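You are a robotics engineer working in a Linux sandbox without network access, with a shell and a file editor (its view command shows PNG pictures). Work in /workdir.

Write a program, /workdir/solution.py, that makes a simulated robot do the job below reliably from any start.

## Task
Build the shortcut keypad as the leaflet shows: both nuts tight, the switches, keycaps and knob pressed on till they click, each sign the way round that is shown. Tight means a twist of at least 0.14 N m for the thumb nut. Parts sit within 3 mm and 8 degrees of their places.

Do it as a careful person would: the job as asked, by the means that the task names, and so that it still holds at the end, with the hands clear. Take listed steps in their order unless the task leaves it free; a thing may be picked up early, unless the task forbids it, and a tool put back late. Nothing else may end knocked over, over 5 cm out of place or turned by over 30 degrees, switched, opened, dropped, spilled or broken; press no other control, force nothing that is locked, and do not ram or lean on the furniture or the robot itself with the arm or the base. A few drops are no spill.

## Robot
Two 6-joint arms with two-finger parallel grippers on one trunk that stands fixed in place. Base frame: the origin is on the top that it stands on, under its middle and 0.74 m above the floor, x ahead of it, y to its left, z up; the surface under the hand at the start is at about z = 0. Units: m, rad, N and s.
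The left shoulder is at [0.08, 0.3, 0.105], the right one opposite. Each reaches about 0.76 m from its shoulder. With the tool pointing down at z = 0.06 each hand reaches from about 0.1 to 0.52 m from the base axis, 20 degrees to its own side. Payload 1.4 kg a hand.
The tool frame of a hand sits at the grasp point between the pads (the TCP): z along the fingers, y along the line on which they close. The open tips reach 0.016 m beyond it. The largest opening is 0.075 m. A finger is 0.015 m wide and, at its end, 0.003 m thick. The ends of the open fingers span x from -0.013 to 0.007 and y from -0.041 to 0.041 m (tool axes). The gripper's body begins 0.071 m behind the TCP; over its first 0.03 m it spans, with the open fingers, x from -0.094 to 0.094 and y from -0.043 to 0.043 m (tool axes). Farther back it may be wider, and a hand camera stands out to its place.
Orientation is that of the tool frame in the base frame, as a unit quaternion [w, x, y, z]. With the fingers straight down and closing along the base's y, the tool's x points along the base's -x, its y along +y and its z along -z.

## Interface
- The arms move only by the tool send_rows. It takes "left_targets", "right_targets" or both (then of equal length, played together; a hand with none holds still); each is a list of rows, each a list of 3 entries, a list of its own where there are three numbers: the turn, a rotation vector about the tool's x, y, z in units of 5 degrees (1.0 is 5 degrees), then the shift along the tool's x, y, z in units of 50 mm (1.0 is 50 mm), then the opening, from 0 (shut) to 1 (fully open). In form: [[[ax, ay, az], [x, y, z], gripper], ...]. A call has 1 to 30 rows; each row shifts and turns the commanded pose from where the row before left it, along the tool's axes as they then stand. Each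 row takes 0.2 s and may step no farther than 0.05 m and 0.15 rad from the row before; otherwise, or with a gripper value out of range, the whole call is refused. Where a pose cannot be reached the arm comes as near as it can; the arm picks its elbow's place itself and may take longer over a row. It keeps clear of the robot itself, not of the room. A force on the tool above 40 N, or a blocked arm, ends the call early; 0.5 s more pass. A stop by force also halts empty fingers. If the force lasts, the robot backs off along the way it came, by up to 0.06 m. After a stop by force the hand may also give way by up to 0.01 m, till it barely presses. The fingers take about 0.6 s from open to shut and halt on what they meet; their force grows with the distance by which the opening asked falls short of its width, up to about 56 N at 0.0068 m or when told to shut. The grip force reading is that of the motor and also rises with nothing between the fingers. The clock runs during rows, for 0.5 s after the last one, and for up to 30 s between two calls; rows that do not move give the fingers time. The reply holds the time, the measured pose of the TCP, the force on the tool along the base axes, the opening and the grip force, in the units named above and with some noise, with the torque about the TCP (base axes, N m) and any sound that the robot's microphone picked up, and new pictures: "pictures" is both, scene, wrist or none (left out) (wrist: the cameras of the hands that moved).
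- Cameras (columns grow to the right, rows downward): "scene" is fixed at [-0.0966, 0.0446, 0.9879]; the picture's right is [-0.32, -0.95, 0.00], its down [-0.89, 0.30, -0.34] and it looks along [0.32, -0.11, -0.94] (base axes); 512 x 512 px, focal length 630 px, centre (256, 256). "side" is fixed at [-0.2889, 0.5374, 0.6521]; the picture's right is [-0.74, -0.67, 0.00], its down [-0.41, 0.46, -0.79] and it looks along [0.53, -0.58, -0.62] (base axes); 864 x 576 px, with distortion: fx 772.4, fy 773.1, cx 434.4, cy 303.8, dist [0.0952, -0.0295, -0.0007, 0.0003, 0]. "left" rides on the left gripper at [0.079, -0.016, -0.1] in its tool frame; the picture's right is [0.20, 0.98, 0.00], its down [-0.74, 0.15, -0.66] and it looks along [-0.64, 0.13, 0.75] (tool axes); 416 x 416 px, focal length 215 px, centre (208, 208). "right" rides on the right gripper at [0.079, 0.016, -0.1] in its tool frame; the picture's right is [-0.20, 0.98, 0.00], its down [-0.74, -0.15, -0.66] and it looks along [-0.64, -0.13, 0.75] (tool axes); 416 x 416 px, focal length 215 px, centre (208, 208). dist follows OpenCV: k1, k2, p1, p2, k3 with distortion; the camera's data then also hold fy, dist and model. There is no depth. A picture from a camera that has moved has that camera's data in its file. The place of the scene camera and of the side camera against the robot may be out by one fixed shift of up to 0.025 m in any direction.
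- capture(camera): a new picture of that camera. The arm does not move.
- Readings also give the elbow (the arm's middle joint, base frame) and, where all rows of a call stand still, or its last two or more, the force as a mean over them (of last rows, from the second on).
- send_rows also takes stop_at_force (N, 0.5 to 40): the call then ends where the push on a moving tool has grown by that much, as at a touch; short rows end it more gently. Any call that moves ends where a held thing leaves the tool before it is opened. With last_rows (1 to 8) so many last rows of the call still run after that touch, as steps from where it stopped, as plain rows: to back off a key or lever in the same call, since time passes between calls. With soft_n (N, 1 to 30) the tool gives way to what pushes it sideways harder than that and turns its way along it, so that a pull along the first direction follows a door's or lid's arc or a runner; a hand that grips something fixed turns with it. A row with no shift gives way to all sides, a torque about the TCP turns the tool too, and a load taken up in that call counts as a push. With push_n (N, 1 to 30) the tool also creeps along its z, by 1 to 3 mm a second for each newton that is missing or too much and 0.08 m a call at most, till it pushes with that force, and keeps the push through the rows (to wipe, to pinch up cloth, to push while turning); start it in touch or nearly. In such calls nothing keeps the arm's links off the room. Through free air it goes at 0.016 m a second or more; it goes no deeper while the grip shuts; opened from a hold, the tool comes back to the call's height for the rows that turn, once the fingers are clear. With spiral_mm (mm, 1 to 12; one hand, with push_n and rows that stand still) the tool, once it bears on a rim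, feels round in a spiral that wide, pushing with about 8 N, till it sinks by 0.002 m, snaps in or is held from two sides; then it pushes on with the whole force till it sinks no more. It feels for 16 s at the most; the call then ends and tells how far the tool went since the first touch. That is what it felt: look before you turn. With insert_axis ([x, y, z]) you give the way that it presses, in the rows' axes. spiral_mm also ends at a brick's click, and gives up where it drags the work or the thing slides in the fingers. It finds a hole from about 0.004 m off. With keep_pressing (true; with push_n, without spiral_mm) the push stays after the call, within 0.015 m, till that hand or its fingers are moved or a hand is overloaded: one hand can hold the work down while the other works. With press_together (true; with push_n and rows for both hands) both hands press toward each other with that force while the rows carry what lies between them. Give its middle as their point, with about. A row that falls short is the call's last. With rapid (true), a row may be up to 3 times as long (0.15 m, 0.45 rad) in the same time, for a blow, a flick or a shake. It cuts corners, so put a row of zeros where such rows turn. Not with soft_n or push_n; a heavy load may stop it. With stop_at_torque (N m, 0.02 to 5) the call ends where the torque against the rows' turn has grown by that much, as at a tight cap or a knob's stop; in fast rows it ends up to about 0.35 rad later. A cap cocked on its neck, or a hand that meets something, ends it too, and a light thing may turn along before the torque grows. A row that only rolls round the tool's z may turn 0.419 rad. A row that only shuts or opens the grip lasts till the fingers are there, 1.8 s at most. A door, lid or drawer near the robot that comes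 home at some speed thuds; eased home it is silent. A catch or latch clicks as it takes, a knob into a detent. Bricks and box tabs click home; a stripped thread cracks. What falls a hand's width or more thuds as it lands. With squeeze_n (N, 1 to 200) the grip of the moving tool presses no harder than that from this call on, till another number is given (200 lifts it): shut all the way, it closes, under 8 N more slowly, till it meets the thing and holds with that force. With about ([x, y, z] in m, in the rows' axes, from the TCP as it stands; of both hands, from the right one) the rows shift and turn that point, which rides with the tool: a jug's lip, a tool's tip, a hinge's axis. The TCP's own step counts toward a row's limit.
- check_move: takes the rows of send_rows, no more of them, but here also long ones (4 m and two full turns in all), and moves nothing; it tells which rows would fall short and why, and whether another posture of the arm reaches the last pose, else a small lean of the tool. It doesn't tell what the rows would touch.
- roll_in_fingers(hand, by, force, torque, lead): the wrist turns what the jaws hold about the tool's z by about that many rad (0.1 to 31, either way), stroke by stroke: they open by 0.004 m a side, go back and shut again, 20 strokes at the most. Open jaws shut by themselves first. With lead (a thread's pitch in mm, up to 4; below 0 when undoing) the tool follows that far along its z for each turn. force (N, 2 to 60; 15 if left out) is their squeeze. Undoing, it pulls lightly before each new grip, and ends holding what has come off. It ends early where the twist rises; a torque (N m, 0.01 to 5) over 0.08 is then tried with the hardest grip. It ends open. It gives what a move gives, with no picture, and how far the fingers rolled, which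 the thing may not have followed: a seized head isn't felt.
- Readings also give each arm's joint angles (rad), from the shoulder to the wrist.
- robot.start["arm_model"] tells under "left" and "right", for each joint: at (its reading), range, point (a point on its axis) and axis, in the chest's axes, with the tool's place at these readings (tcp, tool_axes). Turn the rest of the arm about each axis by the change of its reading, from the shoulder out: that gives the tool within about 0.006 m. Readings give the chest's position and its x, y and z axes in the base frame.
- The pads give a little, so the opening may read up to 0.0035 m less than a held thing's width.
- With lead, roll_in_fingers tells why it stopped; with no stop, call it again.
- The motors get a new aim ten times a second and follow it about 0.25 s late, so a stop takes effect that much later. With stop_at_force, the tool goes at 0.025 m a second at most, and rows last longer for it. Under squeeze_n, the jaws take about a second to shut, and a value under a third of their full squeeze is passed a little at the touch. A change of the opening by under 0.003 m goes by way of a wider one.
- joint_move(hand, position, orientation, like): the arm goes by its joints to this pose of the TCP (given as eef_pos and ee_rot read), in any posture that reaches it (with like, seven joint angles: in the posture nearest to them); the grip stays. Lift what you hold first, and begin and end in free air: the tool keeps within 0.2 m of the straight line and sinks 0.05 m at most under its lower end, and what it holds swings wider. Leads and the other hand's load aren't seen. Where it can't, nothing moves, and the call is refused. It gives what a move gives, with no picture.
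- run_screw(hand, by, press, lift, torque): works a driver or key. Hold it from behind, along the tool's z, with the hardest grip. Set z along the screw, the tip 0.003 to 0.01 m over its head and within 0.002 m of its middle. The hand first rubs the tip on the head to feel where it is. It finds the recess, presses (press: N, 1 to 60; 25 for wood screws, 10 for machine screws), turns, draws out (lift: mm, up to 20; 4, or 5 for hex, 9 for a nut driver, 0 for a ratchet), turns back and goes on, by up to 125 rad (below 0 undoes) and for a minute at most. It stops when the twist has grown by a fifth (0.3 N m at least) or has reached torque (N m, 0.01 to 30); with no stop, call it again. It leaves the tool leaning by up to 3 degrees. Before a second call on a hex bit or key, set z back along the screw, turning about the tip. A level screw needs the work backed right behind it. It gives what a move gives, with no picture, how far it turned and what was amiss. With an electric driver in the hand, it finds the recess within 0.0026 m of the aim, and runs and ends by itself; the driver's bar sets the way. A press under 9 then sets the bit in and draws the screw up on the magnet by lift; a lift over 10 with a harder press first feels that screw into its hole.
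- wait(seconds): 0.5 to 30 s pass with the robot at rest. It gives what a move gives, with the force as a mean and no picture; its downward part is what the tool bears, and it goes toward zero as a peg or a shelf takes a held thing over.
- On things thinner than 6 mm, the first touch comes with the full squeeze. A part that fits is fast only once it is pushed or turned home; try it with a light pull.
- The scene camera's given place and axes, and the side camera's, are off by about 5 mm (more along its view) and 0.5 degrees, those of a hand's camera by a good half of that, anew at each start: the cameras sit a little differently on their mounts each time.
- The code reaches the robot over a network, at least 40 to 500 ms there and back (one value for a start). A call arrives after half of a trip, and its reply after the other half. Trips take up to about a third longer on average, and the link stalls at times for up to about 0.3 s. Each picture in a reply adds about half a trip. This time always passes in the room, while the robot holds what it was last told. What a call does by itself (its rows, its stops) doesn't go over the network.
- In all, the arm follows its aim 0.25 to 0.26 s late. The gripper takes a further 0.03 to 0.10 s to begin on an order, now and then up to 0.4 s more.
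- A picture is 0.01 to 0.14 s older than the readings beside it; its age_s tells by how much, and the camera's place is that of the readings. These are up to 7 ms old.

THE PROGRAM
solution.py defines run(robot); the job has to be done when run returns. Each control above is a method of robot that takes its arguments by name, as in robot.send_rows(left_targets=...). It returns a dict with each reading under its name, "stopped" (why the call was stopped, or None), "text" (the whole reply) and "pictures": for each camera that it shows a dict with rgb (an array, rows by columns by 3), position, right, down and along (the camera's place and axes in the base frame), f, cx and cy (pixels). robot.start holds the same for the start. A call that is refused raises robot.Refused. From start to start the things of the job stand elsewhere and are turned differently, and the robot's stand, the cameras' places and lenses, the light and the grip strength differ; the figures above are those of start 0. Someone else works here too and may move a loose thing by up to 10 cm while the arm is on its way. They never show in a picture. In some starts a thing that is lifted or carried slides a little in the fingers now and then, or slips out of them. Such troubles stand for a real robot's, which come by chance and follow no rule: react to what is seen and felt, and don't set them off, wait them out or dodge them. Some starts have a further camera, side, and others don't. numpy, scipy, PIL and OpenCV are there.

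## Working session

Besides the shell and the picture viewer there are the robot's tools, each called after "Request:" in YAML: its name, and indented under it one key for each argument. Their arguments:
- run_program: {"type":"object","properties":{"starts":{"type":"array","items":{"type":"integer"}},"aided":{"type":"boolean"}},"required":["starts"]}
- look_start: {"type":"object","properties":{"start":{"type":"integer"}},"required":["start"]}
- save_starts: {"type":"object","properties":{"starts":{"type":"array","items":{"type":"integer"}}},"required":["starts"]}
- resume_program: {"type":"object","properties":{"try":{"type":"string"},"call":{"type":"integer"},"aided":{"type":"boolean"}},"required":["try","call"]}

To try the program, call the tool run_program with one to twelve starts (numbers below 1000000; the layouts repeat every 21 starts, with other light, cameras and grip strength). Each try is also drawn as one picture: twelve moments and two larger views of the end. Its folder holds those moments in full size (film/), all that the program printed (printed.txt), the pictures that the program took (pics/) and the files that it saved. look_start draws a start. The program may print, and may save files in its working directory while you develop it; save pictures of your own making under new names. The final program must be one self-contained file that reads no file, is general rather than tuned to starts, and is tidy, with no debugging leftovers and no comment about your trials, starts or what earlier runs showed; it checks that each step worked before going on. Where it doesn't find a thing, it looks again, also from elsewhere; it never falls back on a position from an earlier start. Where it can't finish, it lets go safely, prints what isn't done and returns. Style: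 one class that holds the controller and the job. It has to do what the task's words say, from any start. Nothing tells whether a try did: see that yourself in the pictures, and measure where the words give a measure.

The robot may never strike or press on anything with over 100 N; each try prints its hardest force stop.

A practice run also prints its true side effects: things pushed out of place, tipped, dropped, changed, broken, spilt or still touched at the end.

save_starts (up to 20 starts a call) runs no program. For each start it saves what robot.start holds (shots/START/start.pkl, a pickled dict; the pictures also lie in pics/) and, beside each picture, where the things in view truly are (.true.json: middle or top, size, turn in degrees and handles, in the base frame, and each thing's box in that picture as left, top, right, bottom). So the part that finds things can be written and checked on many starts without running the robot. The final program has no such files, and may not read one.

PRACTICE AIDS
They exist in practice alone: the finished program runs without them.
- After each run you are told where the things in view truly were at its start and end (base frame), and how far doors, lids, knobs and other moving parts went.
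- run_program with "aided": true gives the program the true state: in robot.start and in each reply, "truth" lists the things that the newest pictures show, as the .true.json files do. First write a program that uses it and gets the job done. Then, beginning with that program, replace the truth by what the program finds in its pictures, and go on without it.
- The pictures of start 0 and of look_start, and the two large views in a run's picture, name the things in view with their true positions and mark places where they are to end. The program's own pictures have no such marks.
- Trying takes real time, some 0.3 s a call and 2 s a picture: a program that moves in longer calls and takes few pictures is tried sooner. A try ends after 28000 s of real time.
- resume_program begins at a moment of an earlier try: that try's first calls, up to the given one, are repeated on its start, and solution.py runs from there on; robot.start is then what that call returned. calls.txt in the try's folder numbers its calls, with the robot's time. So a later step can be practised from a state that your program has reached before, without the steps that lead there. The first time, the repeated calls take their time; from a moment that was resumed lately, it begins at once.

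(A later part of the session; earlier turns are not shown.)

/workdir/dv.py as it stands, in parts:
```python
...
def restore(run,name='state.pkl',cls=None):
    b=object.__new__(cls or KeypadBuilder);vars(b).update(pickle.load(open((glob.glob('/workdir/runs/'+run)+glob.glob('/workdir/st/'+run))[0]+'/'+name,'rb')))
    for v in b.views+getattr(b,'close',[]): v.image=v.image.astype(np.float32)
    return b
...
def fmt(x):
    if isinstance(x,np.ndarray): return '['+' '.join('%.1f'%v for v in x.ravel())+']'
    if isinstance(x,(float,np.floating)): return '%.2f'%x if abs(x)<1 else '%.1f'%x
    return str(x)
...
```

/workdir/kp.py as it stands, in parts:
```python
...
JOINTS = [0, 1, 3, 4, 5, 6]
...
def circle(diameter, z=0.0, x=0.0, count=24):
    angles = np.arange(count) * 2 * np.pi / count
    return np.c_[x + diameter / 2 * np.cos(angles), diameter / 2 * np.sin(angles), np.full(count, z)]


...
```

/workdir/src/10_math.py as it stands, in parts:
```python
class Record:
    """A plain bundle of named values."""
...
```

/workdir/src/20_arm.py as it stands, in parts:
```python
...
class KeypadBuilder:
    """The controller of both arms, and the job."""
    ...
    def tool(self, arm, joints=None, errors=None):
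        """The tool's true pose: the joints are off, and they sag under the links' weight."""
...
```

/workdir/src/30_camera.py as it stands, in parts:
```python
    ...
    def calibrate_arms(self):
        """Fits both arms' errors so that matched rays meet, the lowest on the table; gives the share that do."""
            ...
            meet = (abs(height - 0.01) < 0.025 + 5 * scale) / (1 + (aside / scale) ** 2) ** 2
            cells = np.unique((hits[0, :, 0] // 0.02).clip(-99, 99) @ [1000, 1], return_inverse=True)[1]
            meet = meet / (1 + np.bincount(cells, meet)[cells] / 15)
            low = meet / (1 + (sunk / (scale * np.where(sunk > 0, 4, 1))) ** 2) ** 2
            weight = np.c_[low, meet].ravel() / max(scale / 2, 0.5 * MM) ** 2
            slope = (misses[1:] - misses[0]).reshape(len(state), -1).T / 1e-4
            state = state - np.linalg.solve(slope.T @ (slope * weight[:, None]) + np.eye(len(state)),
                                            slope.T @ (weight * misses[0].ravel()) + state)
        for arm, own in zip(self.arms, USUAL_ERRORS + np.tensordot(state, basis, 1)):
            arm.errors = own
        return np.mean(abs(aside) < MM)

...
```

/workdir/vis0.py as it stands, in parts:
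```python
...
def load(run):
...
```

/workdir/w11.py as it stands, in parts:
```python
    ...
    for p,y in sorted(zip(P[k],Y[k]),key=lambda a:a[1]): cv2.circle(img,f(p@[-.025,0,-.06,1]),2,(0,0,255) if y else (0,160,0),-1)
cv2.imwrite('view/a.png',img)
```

```bash
cd /workdir && grep -v trim runs/067_start211/log.txt | sed -n 100,260p | cut -c1-170 | grep -v "load\|ends\|bear\|sunk\|aligned" | head -80; cat rp.py; cat y3.py; ls runs/067_start211
```

```text
193 359s descend -0.43 4.0 8.0
207 373s descend 2.1 4.0 5.0
221 387s descend 4.7 4.0 0.00
223 392s short? ["row 8 (row 8: the arm would meet the robot's body; short by 0.003 m and 0.017 rad)"]
224 393s eased [-2.7 -1.7 2.4 0.4 1.4 1.1] tool [2.8 0.1] [] | z18-36 t0
226 395s short? ["row 1 (row 1: the arm would meet the robot's body; short by 0.008 m and 0.0 rad)"]
226 395s left [] | z17-38 t5
226 395s checkpoint plate
230 397s plan plate True right True 3.8 0.00 2 10.0 [120.7 -69.8]
232 401s keypad 0.44 [-1.8 -3.7 -1.0 0.4 1.4 1.1] #39
234 404s keypad 0.46 [0.1 0.2 -0.3 0.1 0.1 -0.0] #40
234 404s studs [-0.1 0.0 0.2 0.3 0.0 -0.0] -1.9 #41
234 404s studs [0.1 0.1 -0.2 0.0 0.0 0.0] #42
236 408s confirm plate 0.63 [0.3 -0.4 0.5] 0 #43 | z10-14 t0
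246 417s before 0.71 [0.9 -0.6 0.9 0.7 0.4 0.1] #44
247 419s gap 47.7 [-0.8 0.6 3.0] | z10-14 t0
261 435s descend 6.4 4.0 -1.0
264 440s eased [0.7 0.3 0.0 -3.2 -0.4 0.1] tool [-0.7 0.3] [] | z21-25 t1
266 442s left [] | z21-25 t0
266 442s checkpoint first nut
272 450s plan first nut True left True 1.6 0.00 2 10.0 [125.0 -166.3]
275 459s keypad 0.51 [-6.2 -7.9 -0.3 -0.7 -0.3 2.2] #48
278 464s descend 7.9 4.0 0.30
281 467s keypad 0.50 [-1.2 0.9 0.0 0.1 0.5 -0.4] #49
285 472s descend 8.1 6.5 1.6
286 474s MISHAP the keypad is not felt where the first nut belongs [] | z0-13 t0 [439.0 83.0]
300 505s located first nut 0.48 [449.7 73.8 -0.3] 0 | z0-13 t0
305 512s plan first nut True left True 4.4 0.00 2 10.0 [132.1 -174.4]
308 520s keypad 0.50 [0.5 -1.8 -0.0 -0.2 0.5 0.2] #50
312 525s descend 8.0 4.0 1.4
315 529s keypad 0.49 [0.3 1.4 -0.1 0.1 0.6 -0.1] #51
319 534s descend 8.1 6.5 1.8
320 536s MISHAP the keypad is not felt where the first nut belongs [] | z0-13 t0 [439.0 83.0]
334 566s located first nut 0.49 [449.7 74.0 -0.2] 0 | z0-13 t0
339 573s plan first nut True left True 4.4 0.00 2 10.0 [132.6 -174.1]
342 582s keypad 0.49 [-0.2 -1.9 -0.1 -0.3 0.2 -0.1] #52
346 588s descend 7.9 6.5 3.1
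349 591s keypad 0.48 [0.4 1.7 0.0 -0.0 0.4 0.1] #53
353 597s descend 8.0 6.5 2.1
354 598s MISHAP the keypad is not felt where the first nut belongs [] | z0-13 t0 [439.0 83.0]
368 630s located first nut 0.48 [449.9 74.2 -0.2] 0 | z0-13 t0
373 636s plan first nut True left True 4.4 0.00 2 10.0 [132.8 -174.1]
376 645s keypad 0.50 [0.2 0.1 0.0 -0.0 0.4 -0.1] #54
380 650s descend 8.3 4.0 -1.4
383 653s keypad 0.49 [0.1 1.3 0.0 -0.0 0.5 -0.1] #55
385 657s descend 7.8 4.0 2.0
386 658s MISHAP the keypad is not felt where the first nut belongs [] | z0-13 t0 [439.0 83.0]
400 690s located first nut 0.49 [449.5 73.7 -0.2] 0 | z0-13 t0
405 696s plan first nut True left True 4.4 0.00 2 10.0 [131.4 -174.3]
408 705s keypad 0.49 [0.3 -2.5 0.1 -0.1 0.4 0.2] #56
410 708s descend 8.3 4.0 0.00
413 712s keypad 0.49 [-0.1 1.7 0.1 -0.0 0.3 -0.2] #57
417 718s descend 8.3 6.5 2.4
418 719s MISHAP the keypad is not felt where the first nut belongs [] | z0-13 t0 [439.0 83.0]
432 750s located first nut 0.48 [449.4 73.9 -0.2] 0 | z0-13 t0
437 756s plan first nut True left True 4.4 0.00 2 10.0 [132.3 -174.3]
440 765s keypad 0.50 [0.5 -2.0 -0.0 -0.1 0.4 0.3] #58
443 769s descend 7.2 4.0 -0.50
446 772s keypad 0.49 [0.1 1.9 0.0 0.0 0.5 -0.2] #59
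451 779s descend 8.0 4.0 0.20
452 780s MISHAP the keypad is not felt where the first nut belongs [] | z0-13 t0 [439.0 83.0]
466 811s located first nut 0.48 [449.5 73.4 -0.2] 0 | z0-13 t0
471 817s plan first nut True left True 4.4 0.00 2 10.0 [132.3 -174.2]
474 826s keypad 0.50 [0.5 -2.2 0.1 0.2 0.5 0.3] #60
478 832s descend 8.2 6.5 2.2
481 835s keypad 0.49 [-0.1 2.6 0.1 0.3 0.3 -0.5] #61
486 842s descend 8.1 6.5 2.8
487 843s MISHAP the keypad is not felt where the first nut belongs [] | z0-13 t0 [439.0 83.0]
501 874s located first nut 0.49 [449.6 73.7 -0.2] 0 | z0-13 t0
506 880s plan first nut True left True 4.3 0.00 2 10.0 [131.7 -174.1]
509 889s keypad 0.51 [0.5 -2.6 -0.0 -0.2 0.3 0.4] #62
513 895s descend 8.0 6.5 2.3
516 898s keypad 0.49 [0.2 2.1 0.0 0.0 0.3 -0.3] #63
519 902s descend 7.8 4.0 2.2
520 904s MISHAP the keypad is not felt where the first nut belongs [] | z0-13 t0 [439.0 83.0]
534 935s located first nut 0.49 [448.9 73.0 -0.2] 0 | z0-13 t0
539 942s plan first nut True left True 4.3 0.00 2 10.0 [132.3 -173.8]
542 951s keypad 0.49 [-0.3 -1.2 0.1 0.1 0.5 0.1] #64
547 957s descend 7.8 4.0 -0.80
550 960s keypad 0.49 [0.1 1.2 0.1 -0.1 0.3 -0.1] #65
# replay the arm bookkeeping of a run: rp.py run cp lo hi
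from dv import *
def load(run,cp):
    b=object.__new__(KeypadBuilder);vars(b).update(pickle.load(open(glob.glob('runs/'+run)[0]+'/cp_%s.pkl'%cp,'rb')));return rekind(b)
if __name__=='__main__':
  b=load(sys.argv[1],sys.argv[2]);L=pickle.load(open(glob.glob('runs/'+sys.argv[1])[0]+'/log.pkl','rb'));prev=None
  for i in range(int(sys.argv[3]),int(sys.argv[4])):
    n,k,r=L[i]
    if n!='send_rows': continue
    a=b.arms['right_targets' in k];b.reply=r;q=b.read_joints(a);rows=k[a.name+'_targets']
    if prev is not None:
        P=b.chain(a,prev)[0];Q=P
        for w,t,g in rows: Q=Q@twist(np.r_[np.array(t)*.05,np.array(w)*5*DEG])
        d=untwist(inv(P)@Q);d=np.r_[P[:3,:3]@d[:3],P[:3,:3]@d[3:]]
        print(i,len(rows),'daim',fmt(np.linalg.solve(b.jacobian(a,prev),d)*1e3),'dq',fmt((q-prev)*1e3),'F',r[a.name+'_wrist_force'])
    prev=q
import pickle,sys,numpy as np
L=pickle.load(open('runs/%s/log.pkl'%sys.argv[1],'rb'))
for i in range(int(sys.argv[2]),int(sys.argv[3])):
    n,k,r=L[i];a='left' if 'left_targets' in k else 'right'
    if n=='check_move': print(i,'chk',a[0],len(k[a+'_targets']),r['text'][:150].replace('\n',' '))
    else: print(i,a[0],len(k[a+'_targets']),np.round(np.array(r[a+'_joint angles'])[[0,1,3,4,5,6]],2),np.round(np.array(r[a+'_eef_pos'])*1e3),k.get('pictures')[0],[v[:60] for q,v in r.items() if 'out of reach' in q])
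calls.txt
cp_board.pkl
cp_first_nut.pkl
cp_plate.pkl
film
film.png
fits.pkl
log.pkl
log.txt
pics
printed.txt
solution.py
state.pkl
```

```bash
cd /workdir && ls runs/*/state.pkl st/*/state.pkl 2>/dev/null | tr '\n' ' '; du -sh runs; df -h . | tail -1; cat > z1.py <<'E'
from dv import *
for run in sorted(glob.glob('runs/067*')):
    b=restore(run[5:])
    for a in b.arms: print(run[5:],a.name[0],' | '.join(' '.join('%4.0f'%(v*1e3) for v in r) for r in a.errors))
E
python z1.py
```

```text
runs/036_start63/state.pkl runs/037_start64/state.pkl runs/037_start65/state.pkl runs/037_start66/state.pkl runs/037_start67/state.pkl runs/037_start68/state.pkl runs/037_start69/state.pkl runs/037_start70/state.pkl runs/037_start71/state.pkl runs/037_start72/state.pkl runs/037_start73/state.pkl runs/037_start74/state.pkl runs/037_start75/state.pkl runs/038_start63/state.pkl runs/038_start64/state.pkl runs/038_start66/state.pkl runs/038_start74/state.pkl runs/039_start63/state.pkl runs/039_start64/state.pkl runs/039_start66/state.pkl runs/039_start74/state.pkl runs/040_start63/state.pkl runs/040_start64/state.pkl runs/040_start66/state.pkl runs/040_start74/state.pkl runs/043_start64/state.pkl runs/043_start65/state.pkl runs/043_start66/state.pkl runs/043_start67/state.pkl runs/043_start68/state.pkl runs/043_start74/state.pkl runs/053_start76/state.pkl runs/053_start77/state.pkl runs/053_start78/state.pkl runs/053_start79/state.pkl runs/053_start80/state.pkl runs/053_start81/state.pkl runs/053_start82/state.pkl runs/053_start83/state.pkl runs/053_start84/state.pkl runs/053_start85/state.pkl runs/053_start88/state.pkl runs/053_start95/state.pkl runs/058_start105/state.pkl runs/058_start106/state.pkl runs/058_start107/state.pkl runs/058_start108/state.pkl runs/058_start110/state.pkl runs/058_start111/state.pkl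 runs/058_start112/state.pkl runs/058_start113/state.pkl runs/058_start114/state.pkl runs/058_start115/state.pkl runs/058_start117/state.pkl runs/058_start124/state.pkl runs/059_start130/state.pkl runs/059_start132/state.pkl runs/059_start136/state.pkl runs/059_start137/state.pkl runs/059_start139/state.pkl runs/059_start140/state.pkl runs/059_start141/state.pkl runs/059_start142/state.pkl runs/059_start143/state.pkl runs/059_start144/state.pkl runs/059_start145/state.pkl runs/059_start146/state.pkl runs/061_start130/state.pkl runs/061_start137/state.pkl runs/061_start145/state.pkl runs/061_start147/state.pkl runs/061_start148/state.pkl runs/061_start149/state.pkl runs/061_start150/state.pkl runs/061_start152/state.pkl runs/061_start154/state.pkl runs/061_start155/state.pkl runs/061_start156/state.pkl runs/061_start159/state.pkl runs/067_start145/state.pkl runs/067_start210/state.pkl runs/067_start211/state.pkl runs/067_start220/state.pkl runs/067_start223/state.pkl runs/067_start224/state.pkl runs/067_start225/state.pkl runs/067_start226/state.pkl runs/067_start227/state.pkl runs/067_start228/state.pkl runs/067_start230/state.pkl st/x_63/state.pkl st/x_64/state.pkl st/x_65/state.pkl st/x_66/state.pkl st/x_67/state.pkl st/x_68/state.pkl st/x_69/state.pkl st/x_70/state.pkl st/x_71/state.pkl st/x_72/state.pkl st/x_73/state.pkl st/x_74/state.pkl st/x_75/state.pkl 7.8G	runs
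/dev/vda        252G   10G   72G  13% /
067_start145 l   17   10   16  -17  -18   11 |    0    1   -0    9   27    0 |   -4    1   -0    1  -28    0 |   -1    0    0   -0    3   -0
067_start145 r   -6  -11   37   68   35    3 |    0    1   -1   13   32    0 |    4   -1   -3  -10   -8    0 |    0   -0    0    0    2    0
067_start210 l  -18    2   19   15   11   -6 |    0    1    0   14   45    0 |    4    4    1    1  -11    0 |   -0    0    0   -7   -2   -0
067_start210 r   10   -5   29  -78  -57   42 |    0    0   -2   12   29    0 |   -4   -4    3  -12   -0    0 |    1    1    0    3    2   -1
067_start211 l  -15   17   17 -111  -82  -30 |    0    0   -1    7   22    0 |   -3   -3    6   14    5    0 |   -0    0    0   -5   -8    0
067_start211 r  -31    5   13  -22    4  -18 |    0    1   -1   12   27    0 |    3    3   -0  -18    9    0 |   -0   -0    0    2    1    0
067_start220 l  -17    7   15   11  -20   25 |    0    1    0   13   32    0 |    6    0   -0    2  -18    0 |   -0    0    0   -5   -1   -0
067_start220 r   17   -7   17  -54   23   42 |    0    1   -1   13   25    0 |   -6   -0    3   -3   -6    0 |   -1    0    0   -1   -0    0
067_start223 l   -5    1   18  -22    7  -41 |    0    1    1   10   18    0 |    1   -2   -1    9  -19    0 |   -0   -0    0   -5   -3    1
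067_start223 r    2   -3   23  -30   10   44 |    0    1   -1   11   36    0 |   -1    2   -3   -9  -14    0 |   -0   -0    0    0   -0    1
067_start224 l   -8    3   17   -5  -33  -31 |    0    1   -0   11   27    0 |   -1   -1   -1   14   -5    0 |    0    0    0   -2   -2    0
067_start224 r  -12    1   24   10   -3  -67 |    0    0    0    9   25    0 |    1    1   -4  -22   -9    0 |   -0   -0    0   -0    1   -0
067_start225 l    1    6   18  -23  -32  -75 |    0    0   -1    9   30    0 |   -0   -3    1    6  -10    0 |    0    0    0   -3    0    0
067_start225 r    0   -6   14   13   38   -6 |    0    1   -1   11   34    0 |    0    3    0    1   -4    0 |   -1   -0    0    3   -1    0
067_start226 l   15    2   26  -52    0  -21 |    0    1   -1    7   37    0 |   -5   -3    1    4  -20    0 |   -0    0    0   -1    0   -0
067_start226 r  -14    3   32   16   14  -16 |    0    1    0   13   41    0 |    5    3    1    2  -20    0 |   -0    0    0    2    5   -0
067_start227 l  -11   -4   16   26    6  -14 |    0    1    1    9   31    0 |    4   -0    0   -5  -13    0 |   -0   -0    0    0    1    0
067_start227 r   12  -24   46  -64   -4   40 |    0    2    0   16   20    0 |   -4    0    5   -9  -10    0 |   -1    0    0    3    2   -0
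067_start228 l  -12   21    7    1   -2   14 |    0    1    2   10   21    0 |    2   -1   -4   11  -30    0 |   -1    0    0   -4   -7   -0
067_start228 r   -4   -9   26  -25  -23   25 |    0    2   -0   15   34    0 |   -2    1    1   -7    0    0 |   -0   -0   -0    0    1    1
067_start230 l   -5    4   20  -32    8   20 |    0    1    0   12   36    0 |    0   -4   -1   10  -16    0 |   -1    0    0   -1   -6   -1
067_start230 r   -4    1   11  -17    2  -43 |    0    0   -0   10   26    0 |   -0    4   -1  -15    2    0 |    0   -0    0    1    4   -0
```

```bash
cd /workdir && for r in runs/067*; do echo $r; python - <<E
import re
arm=None;out=[]
L=open('$r/log.txt').read().split('\n')
for i,l in enumerate(L):
    w=l.split()
    if len(w)<3: continue
    if w[2] in('plan','window'): arm='L' if 'left' in w else 'R'
    if w[2]=='descend' and 'sunk' not in L[i+1]: out.append('%s%.0f'%(arm,float(w[3])))
    if w[2]=='felt': out.append('(%.0f)'%float(w[3]))
print(' '.join(out[:60]))
E
done
```

```text
runs/067_start145
(2) L-1 (-2) L-0 R0 (-0) R-0 L-1 (-1) L-0 (-2) L1 (-2) L-0 (-2) (-2) R1 (-1) R1 (-2) (-1) (-1) L0 L0 (-1) (-3) L0 (-1) (-2) R1 (-1) (-1) R1 (-1) R0 (-2) R1 (-1)
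runs/067_start210
(-2) (-2) R-1 (-1) L1 L-1 (-0) R-2 L0 (-1) L0 R-2 R1 L-1 R-2 L1 (0) L0 (-2) L-1 L0 (1) L1 R-1 (-2) R-1 (-2) L1 (1) L0 (1) R-1 (-1) R-0 (0) (-1) L1 (0) (-1) R-1 (-0) R-0 (-1)
runs/067_start211
(1) L8 L8 L8 L8 L8 L8 L8 L8 L8 L8 L7 L8 L8 L8 L8 L8 L8 L8 L8 L8 L8 L8 L8 L8 L8 L8 L8 L8 L9 L8
runs/067_start220
(1) L-1 (-1) L-0 (-1) L-0 (-1) R-2 (0) R0 L-2 (-1) L0 L-1 L1 L0 L-2 L0 (-0) L0 (-2) (-2) L-0 (0) L1 L-1 (-1) (-2) L-0 (0) (-3) L0 (1) (-2) L1 (0) (-2) L1 (0) R1 (-1) R0 (-1)
runs/067_start223
(-0) L-1 (1) L0 R3 (6) R-0 (6) R0 (6) (6) R-0 R0 R-0 R-0 (5)
runs/067_start224
(0) L-1 L-0 (1) L-0 L1 (-0) R-4 L1 (-0) L-1 R-3 R2 L-2 R-2 L0 (1) L-0 (-0) L-0 (-2) L-0 (1) L-2 R-1 R0 L-2 R-1 (-1) L-0 (2) L0 (5) (3) L0 (2) R-1 (1) R0 (-0) R0 (-0)
runs/067_start225
(-0) L-1 (0) L0 (-1) R-2 (1) R0 R-1 (0) R-1 (-0) R-0 (0) (-2) R-0 (1) R-0 (0) R-1 R1 (-0) L-1 R0 L-0 (-0) (-1) L1 (0) L1 (-1) (-1) R1 (1) (0) R1 (1) R1 (-1)
runs/067_start226
(1) (0) L-0 (-1) L-1 L0 (-1) R-0 L-1 (-1) L-0 R-0 R0 L-1 R-0 L-0 (-1) L-1 (-1) L-0 (-1) L-1 (-1) (1) L-1 (-0) (0) L-0 (0) R0 (-0) R1 (1) (-3) L1 (-0) L1 (-0)
runs/067_start227
(-0) L0 (0) L0 L-0 (-0) R-0 L0 (-1) L-0 (-1) L0 (-1) L-0 (-1) L-0 (-1) (-1) L0 (-1) R0 (-2) R0 (-3) R0 (-2) R0 (-2) R0 (-0)
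runs/067_start228
(0) L-0 (0) L1 (-1) L-1 (3) R-3 L2 (0) L-0 R-3 R2 L-2 R-2 L1 (-2) L-0 (1) L1 (1) L0 (3) L-3 R-1 R1 L-3 R-2 L2 (8) R1 (2) R0 (5) R1 (-0) R-0 (0) L2 (2) R-1 (2)
runs/067_start230
(0) L0 (5) L-0 R-6 (0) R-0 R-0 (-1) R-0 R-0 R1 R-1 R1 L1 (2) (6) L-0 (4) R-3 (-1) (0) R-0 (2) R1 R-0 (2) R0 (-0) R1 (-2) (-0) R1 (0)
```

```bash
cd /workdir && cat > z2.py <<'E'
from dv import *
D=[]
for run in sorted(glob.glob('runs/05[89]*')+glob.glob('runs/06[17]*')):
    try: L=pickle.load(open(run+'/log.pkl','rb'))
    except Exception: continue
    cur=''
    for l in open(run+'/log.txt'):
        w=l.split()
        if len(w)>3 and w[2]=='checkpoint': cur=w[3]
        if len(w)>3 and w[2]=='felt' and cur!='board':
            n,k,r=L[int(w[0])];a='left' if 'left_targets' in k else 'right'
            D.append((run,a,np.array(r[a+'_joint angles'])[JOINTS],float(w[3]),np.array(r[a+'_eef_pos'])))
pickle.dump(D,open('felt.pkl','wb'))
q=np.array([d[2] for d in D]);s=np.array([d[3] for d in D])
for lo,hi in zip([0,.8,.9,1,1.1,1.2,1.4,1.6,1.8,2,2.2],[.8,.9,1,1.1,1.2,1.4,1.6,1.8,2,2.2,3]):
    m=(q[:,2]>lo)&(q[:,2]<=hi)
    if m.any(): print(lo,hi,m.sum(),'%.1f %.1f'%(s[m].mean(),s[m].std()),np.sort(s[m])[[0,-1]])
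for d in D:
    if abs(d[3])>4: print(d[0][5:],d[1],fmt(d[2]),d[3],fmt(d[4]*1e3))
E
python z2.py; python y3.py 067_start211 274 280
```

```text
0 0.8 1 8.0 0.0 [8. 8.]
0.8 0.9 3 5.4 2.6 [1.9 8. ]
0.9 1 2 0.2 1.4 [-1.2  1.6]
1 1.1 11 -0.1 2.3 [-3.2  5.6]
1.1 1.2 11 1.5 2.4 [-1.4  6.1]
1.2 1.4 84 1.2 2.3 [-3.5  6.5]
1.4 1.6 60 0.6 1.9 [-3.1  6.3]
1.6 1.8 54 0.4 1.6 [-1.8  4.9]
1.8 2 72 0.3 1.6 [-3.4  4.4]
2 2.2 65 -0.0 2.3 [-14.    3.8]
2.2 3 179 -1.0 1.4 [-6.7  2.5]
059_start132 left [0.6 0.3 1.9 0.9 1.5 -0.8] 4.4 [330.9 132.0 16.3]
059_start132 right [0.5 0.5 1.6 1.0 1.5 -0.2] 4.1 [353.6 -131.0 16.1]
059_start139 right [1.5 0.7 1.4 1.1 1.6 1.7] 5.7 [54.2 130.0 19.6]
059_start139 left [-0.1 -0.0 2.6 1.0 1.1 0.7] -4.4 [126.4 210.6 18.5]
059_start139 left [1.4 0.8 1.2 1.0 1.6 1.7] 4.1 [109.9 -209.2 29.1]
059_start141 right [0.9 0.0 2.1 1.0 1.5 -0.7] -14.0 [224.7 -129.0 38.1]
059_start144 left [1.4 0.9 0.9 1.3 1.6 1.1] 6.2 [120.3 -171.9 27.8]
059_start144 right [0.5 0.4 1.8 1.0 1.6 0.4] 4.1 [345.0 -144.5 15.9]
059_start146 right [0.9 0.7 1.3 1.2 1.6 1.7] 4.5 [298.9 80.9 19.6]
059_start146 right [0.9 0.7 1.2 1.2 1.6 1.7] 4.1 [302.2 82.4 20.2]
059_start146 right [0.9 0.7 1.3 1.1 1.6 1.7] 5.6 [301.5 73.2 19.7]
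059_start146 right [0.9 0.7 1.4 1.1 1.6 1.7] 5.2 [290.9 70.5 19.5]
059_start146 right [0.9 0.6 1.4 1.1 1.6 1.9] 4.8 [289.1 72.5 19.6]
061_start147 left [1.8 -0.4 2.6 1.0 1.5 0.9] -5.7 [-7.8 177.2 24.7]
061_start147 left [2.4 -0.6 2.6 1.1 1.6 -1.6] -6.6 [-9.9 180.8 25.7]
061_start147 left [1.8 -0.4 2.6 1.0 1.5 0.9] -6.7 [-7.7 178.2 25.8]
061_start148 left [0.4 0.7 1.3 1.2 1.6 2.0] 4.4 [439.0 89.9 10.2]
061_start148 left [0.1 -0.4 2.6 1.0 1.6 0.7] -4.9 [155.0 273.2 15.8]
061_start148 right [1.2 1.0 0.8 1.4 1.6 1.9] 8.0 [224.9 179.8 20.5]
061_start155 right [1.0 0.7 1.3 1.2 1.6 1.7] 5.4 [275.1 86.9 17.4]
061_start155 right [1.0 0.7 1.3 1.1 1.6 1.7] 5.3 [275.1 84.4 17.3]
061_start155 right [1.0 0.7 1.3 1.1 1.6 1.7] 4.9 [274.1 82.4 17.3]
061_start155 right [1.0 0.7 1.3 1.1 1.6 0.9] 4.5 [248.4 61.0 17.8]
067_start223 right [1.5 0.7 1.4 1.1 1.6 1.7] 5.9 [56.5 131.1 19.8]
067_start223 right [1.5 0.6 1.5 1.1 1.6 1.7] 6.3 [50.4 113.9 19.6]
067_start223 right [1.5 0.6 1.4 1.1 1.6 1.4] 6.5 [53.6 118.2 20.0]
067_start223 right [1.5 0.8 1.1 1.2 1.3 -0.1] 5.6 [60.6 117.7 24.2]
067_start223 right [1.5 0.6 1.5 1.1 1.6 1.6] 5.3 [53.8 113.6 19.6]
067_start224 left [1.6 0.7 1.2 1.2 1.6 -0.4] 4.7 [90.4 -113.9 21.0]
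067_start228 left [1.4 0.9 0.9 1.3 1.6 1.1] 8.0 [117.5 -170.9 27.5]
067_start228 right [0.1 0.5 1.6 1.0 1.6 1.5] 4.9 [437.2 -223.4 14.3]
067_start230 left [0.6 0.8 1.2 1.2 1.5 -1.0] 5.1 [435.5 93.2 15.7]
067_start230 left [1.3 0.8 1.2 1.2 1.4 1.4] 6.1 [95.8 -151.7 25.5]
274 l 24 [ 0.92  0.47  1.23  1.44  1.62 -1.38] [333.  25. 130.] n []
275 l 11 [ 1.52  0.66  1.13  1.38  1.64 -1.84] [ 134. -136.   83.] w []
276 l 2 [ 1.51  0.7   1.12  1.32  1.66 -1.82] [ 144. -148.   66.] n []
277 l 1 [ 1.51  0.7   1.13  1.32  1.66 -1.83] [ 142. -146.   64.] n []
278 l 8 [ 1.51  0.75  1.13  1.32  1.66 -1.82] [ 143. -145.   45.] n []
279 l 3 [ 1.51  0.74  1.05  1.41  1.66 -1.83] [ 144. -143.   67.] n []
```

```bash
cd /workdir && cat > z3.py <<'E'
from dv import *
import inspect,textwrap
src=textwrap.dedent(inspect.getsource(KeypadBuilder.calibrate_arms)).replace("    for arm, own in zip(self.arms, USUAL","    self.dbg=Record(**locals())\n    for arm, own in zip(self.arms, USUAL")
exec(src);KeypadBuilder.calibrate_arms=calibrate_arms
D=pickle.load(open('felt.pkl','rb'))
for run in sys.argv[1:]:
    b=restore(run);old=[a.errors.copy() for a in b.arms]
    for v in b.views: v.arm=b.arms[v.arm.name=='right']
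    t=time.time();ag=b.calibrate_arms();d=b.dbg
    H=d.slope.T@(d.slope*d.weight[:,None])+np.eye(len(d.state));C=inv(H)
    print(run,ag,len(d.pairs),'%.1fs'%(time.time()-t),'chi',d.state@d.state)
    cnt=np.bincount(d.pairs.ravel(),np.repeat(d.meet,2));print(' meet',fmt(cnt));cnt=np.bincount(d.pairs.ravel(),np.repeat(d.low,2));print(' low',fmt(cnt))
    for k,a in enumerate(b.arms):
        Q=np.array([[1.5,.75,1.13,1.32,1.66,-1.8],[1.4,.9,.9,1.3,1.6,1.1],[.9,.7,1.3,1.1,1.6,1.7],[.5,.4,1.8,1,1.6,.4],[0,-.1,2.5,1,1.6,0]])
        P=np.array([b.tool(a,Q,e[k])[:,:3,3] for e in d.errors]);J=(P[1:]-P[0])/1e-4
        print(' ',a.name,'sd z',fmt(np.sqrt(np.einsum('ip,ij,jp->p',J[...,2],C,J[...,2]))*1e3),'dz',fmt((b.tool(a,Q)-b.tool(a,Q,old[k]))[:,2,3]*1e3))
    ok=d.meet>.2
    im=np.full((700,500,3),255,np.uint8)
    for p,h in zip(d.hits[0,:,0][ok],d.height[ok]):
        c=cv2.applyColorMap(np.uint8([[np.clip(128+h*1e3*12,0,255)]]),cv2.COLORMAP_JET)[0,0].tolist();cv2.circle(im,(int(100+p[0]*500),int(350-p[1]*500)),2,c,-1)
    cv2.imwrite('view/h_%s.png'%run[-3:],im)
cv2.imwrite('view/a.png',np.hstack([cv2.imread('view/h_%s.png'%r[-3:]) for r in sys.argv[1:]]))
E
python z3.py 067_start211 067_start223 067_start228 067_start227
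```

```text
Traceback (most recent call last):
  File "/workdir/z3.py", line 9, in <module>
    t=time.time();ag=b.calibrate_arms();d=b.dbg
                     ~~~~~~~~~~~~~~~~^^
  File "<string>", line 31, in calibrate_arms
TypeError: Record.__init__() got multiple values for argument 'self'
```

View /workdir/view/a.png

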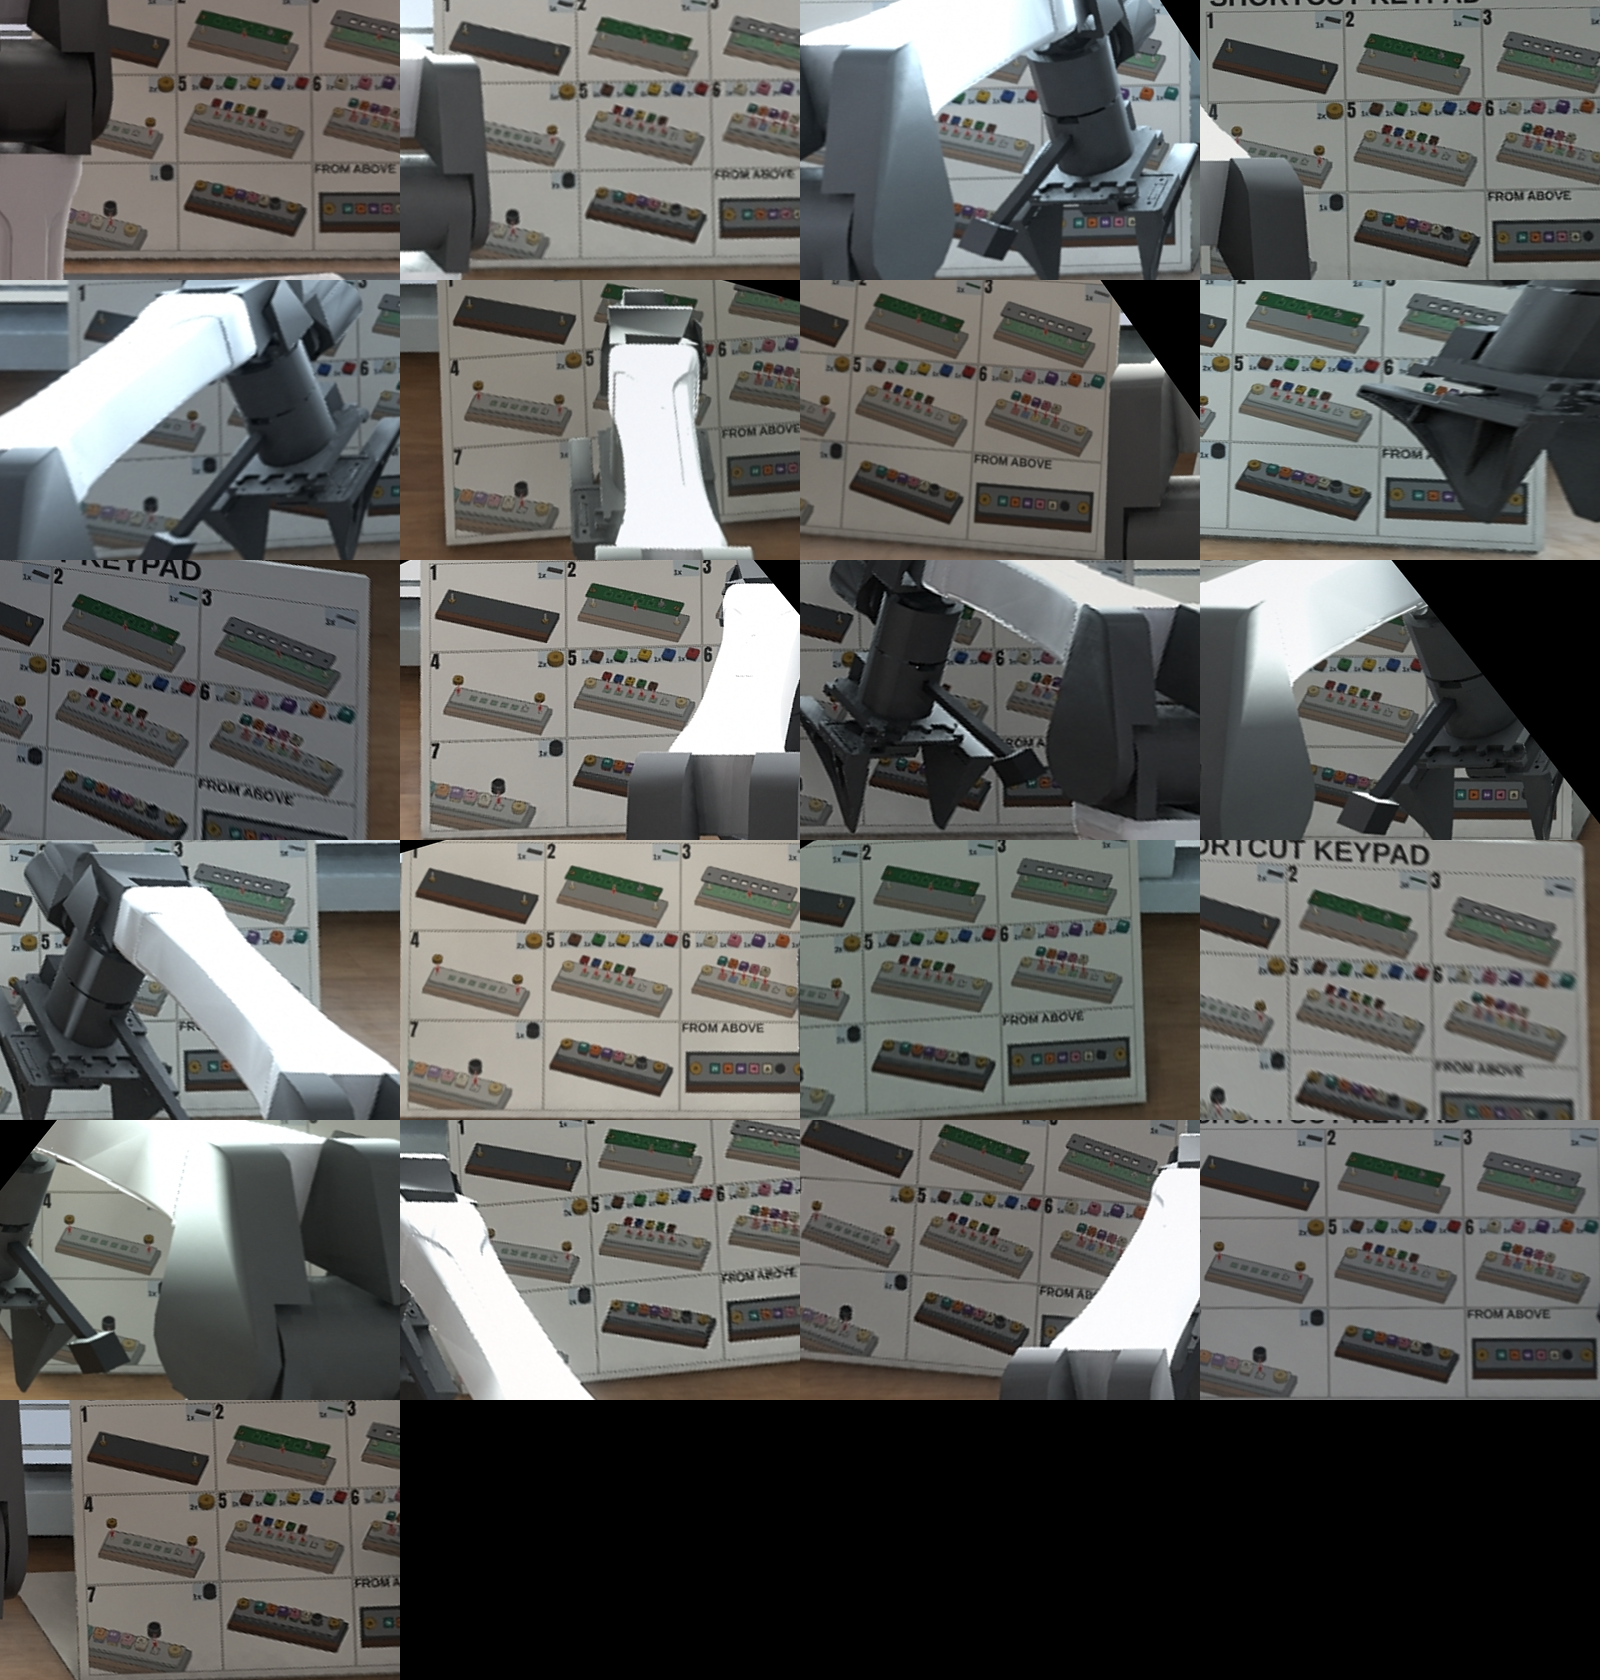

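```bash
cd /workdir && sed -i "s/Record(\*\*locals())/Record(**{k:v for k,v in locals().items() if k!='self'})/" z3.py && python z3.py 067_start211 067_start223 067_start228 067_start227
```

```text
067_start211 0.5075440067057837 2386 5.0s chi 55.90056630384524
 meet [10.2 8.4 0.3 11.0 35.5 21.0 51.4 52.4 48.4 30.1 2.4 1.6 1.2 2.7 12.2 35.2 51.4 56.7 51.5 58.8 34.0 56.9 28.9 29.0 29.2 27.8]
 low [4.2 0.7 0.0 4.5 0.6 0.5 6.6 8.9 6.7 1.8 0.3 0.3 0.0 0.0 0.7 4.9 1.6 6.4 7.8 11.8 5.5 7.8 1.2 2.1 2.3 2.9]
  left sd z [0.8 0.9 0.6 0.6 0.8] dz [0.3 -0.1 0.3 0.4 0.1]
  right sd z [0.8 0.9 0.7 0.5 0.5] dz [-0.2 -0.5 0.5 0.2 -0.7]
067_start223 0.6161399202209267 3259 5.8s chi 26.502826341853783
 meet [20.7 21.3 26.0 77.7 63.8 82.9 111.9 86.0 63.2 92.5 38.2 41.3 34.4 58.1 11.0 40.7 43.8 67.8 76.1 86.2 70.1 56.5 25.3 26.6 18.8 21.6]
 low [6.2 1.2 9.8 27.9 6.0 13.3 5.7 12.2 7.9 12.4 6.7 8.5 7.5 21.1 2.4 6.0 0.5 3.5 4.9 7.9 4.0 3.5 4.0 5.5 1.3 3.3]
  left sd z [0.7 0.7 0.6 0.5 0.4] dz [-1.2 -1.3 -0.6 0.0 0.3]
  right sd z [0.8 0.9 0.6 0.5 0.5] dz [-0.0 0.1 -0.1 0.3 1.4]
067_start228 0.5894935514312677 3179 5.1s chi 42.51398439523479
 meet [24.7 2.2 62.0 99.3 36.8 66.4 49.2 48.1 59.9 65.4 66.6 68.6 62.6 98.2 21.0 29.9 36.8 61.6 60.6 61.5 32.8 50.8 11.6 26.3 19.1 28.0]
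 low [13.7 0.8 24.4 47.2 4.8 11.2 2.0 7.2 2.0 13.1 32.8 27.4 22.6 46.2 0.2 7.1 1.5 6.6 7.0 9.2 3.6 5.9 0.8 1.2 1.1 4.4]
  left sd z [0.7 0.8 0.6 0.5 0.4] dz [-1.8 -2.0 -1.6 -0.7 0.2]
  right sd z [0.7 0.8 0.6 0.5 0.6] dz [-1.9 -2.0 -1.6 -0.3 0.8]
067_start227 0.5922410235245563 2423 4.5s chi 21.524027228983897
 meet [5.7 16.7 26.3 36.3 26.0 62.0 80.9 62.7 60.0 49.3 19.7 19.1 21.2 44.3 12.4 29.2 30.6 76.5 69.7 88.8 57.7 55.5 15.3 21.2 9.5 12.2]
 low [1.2 1.0 8.0 19.7 0.4 5.1 2.0 5.7 0.8 6.3 8.3 4.8 8.5 19.5 1.8 3.1 0.1 3.1 1.8 4.9 2.0 4.3 1.0 1.0 1.4 3.1]
  left sd z [0.7 0.8 0.6 0.5 0.5] dz [-0.1 -0.0 -0.2 0.1 0.6]
  right sd z [0.8 0.9 0.6 0.5 0.5] dz [-0.2 -0.1 -0.2 -0.8 -0.9]
```

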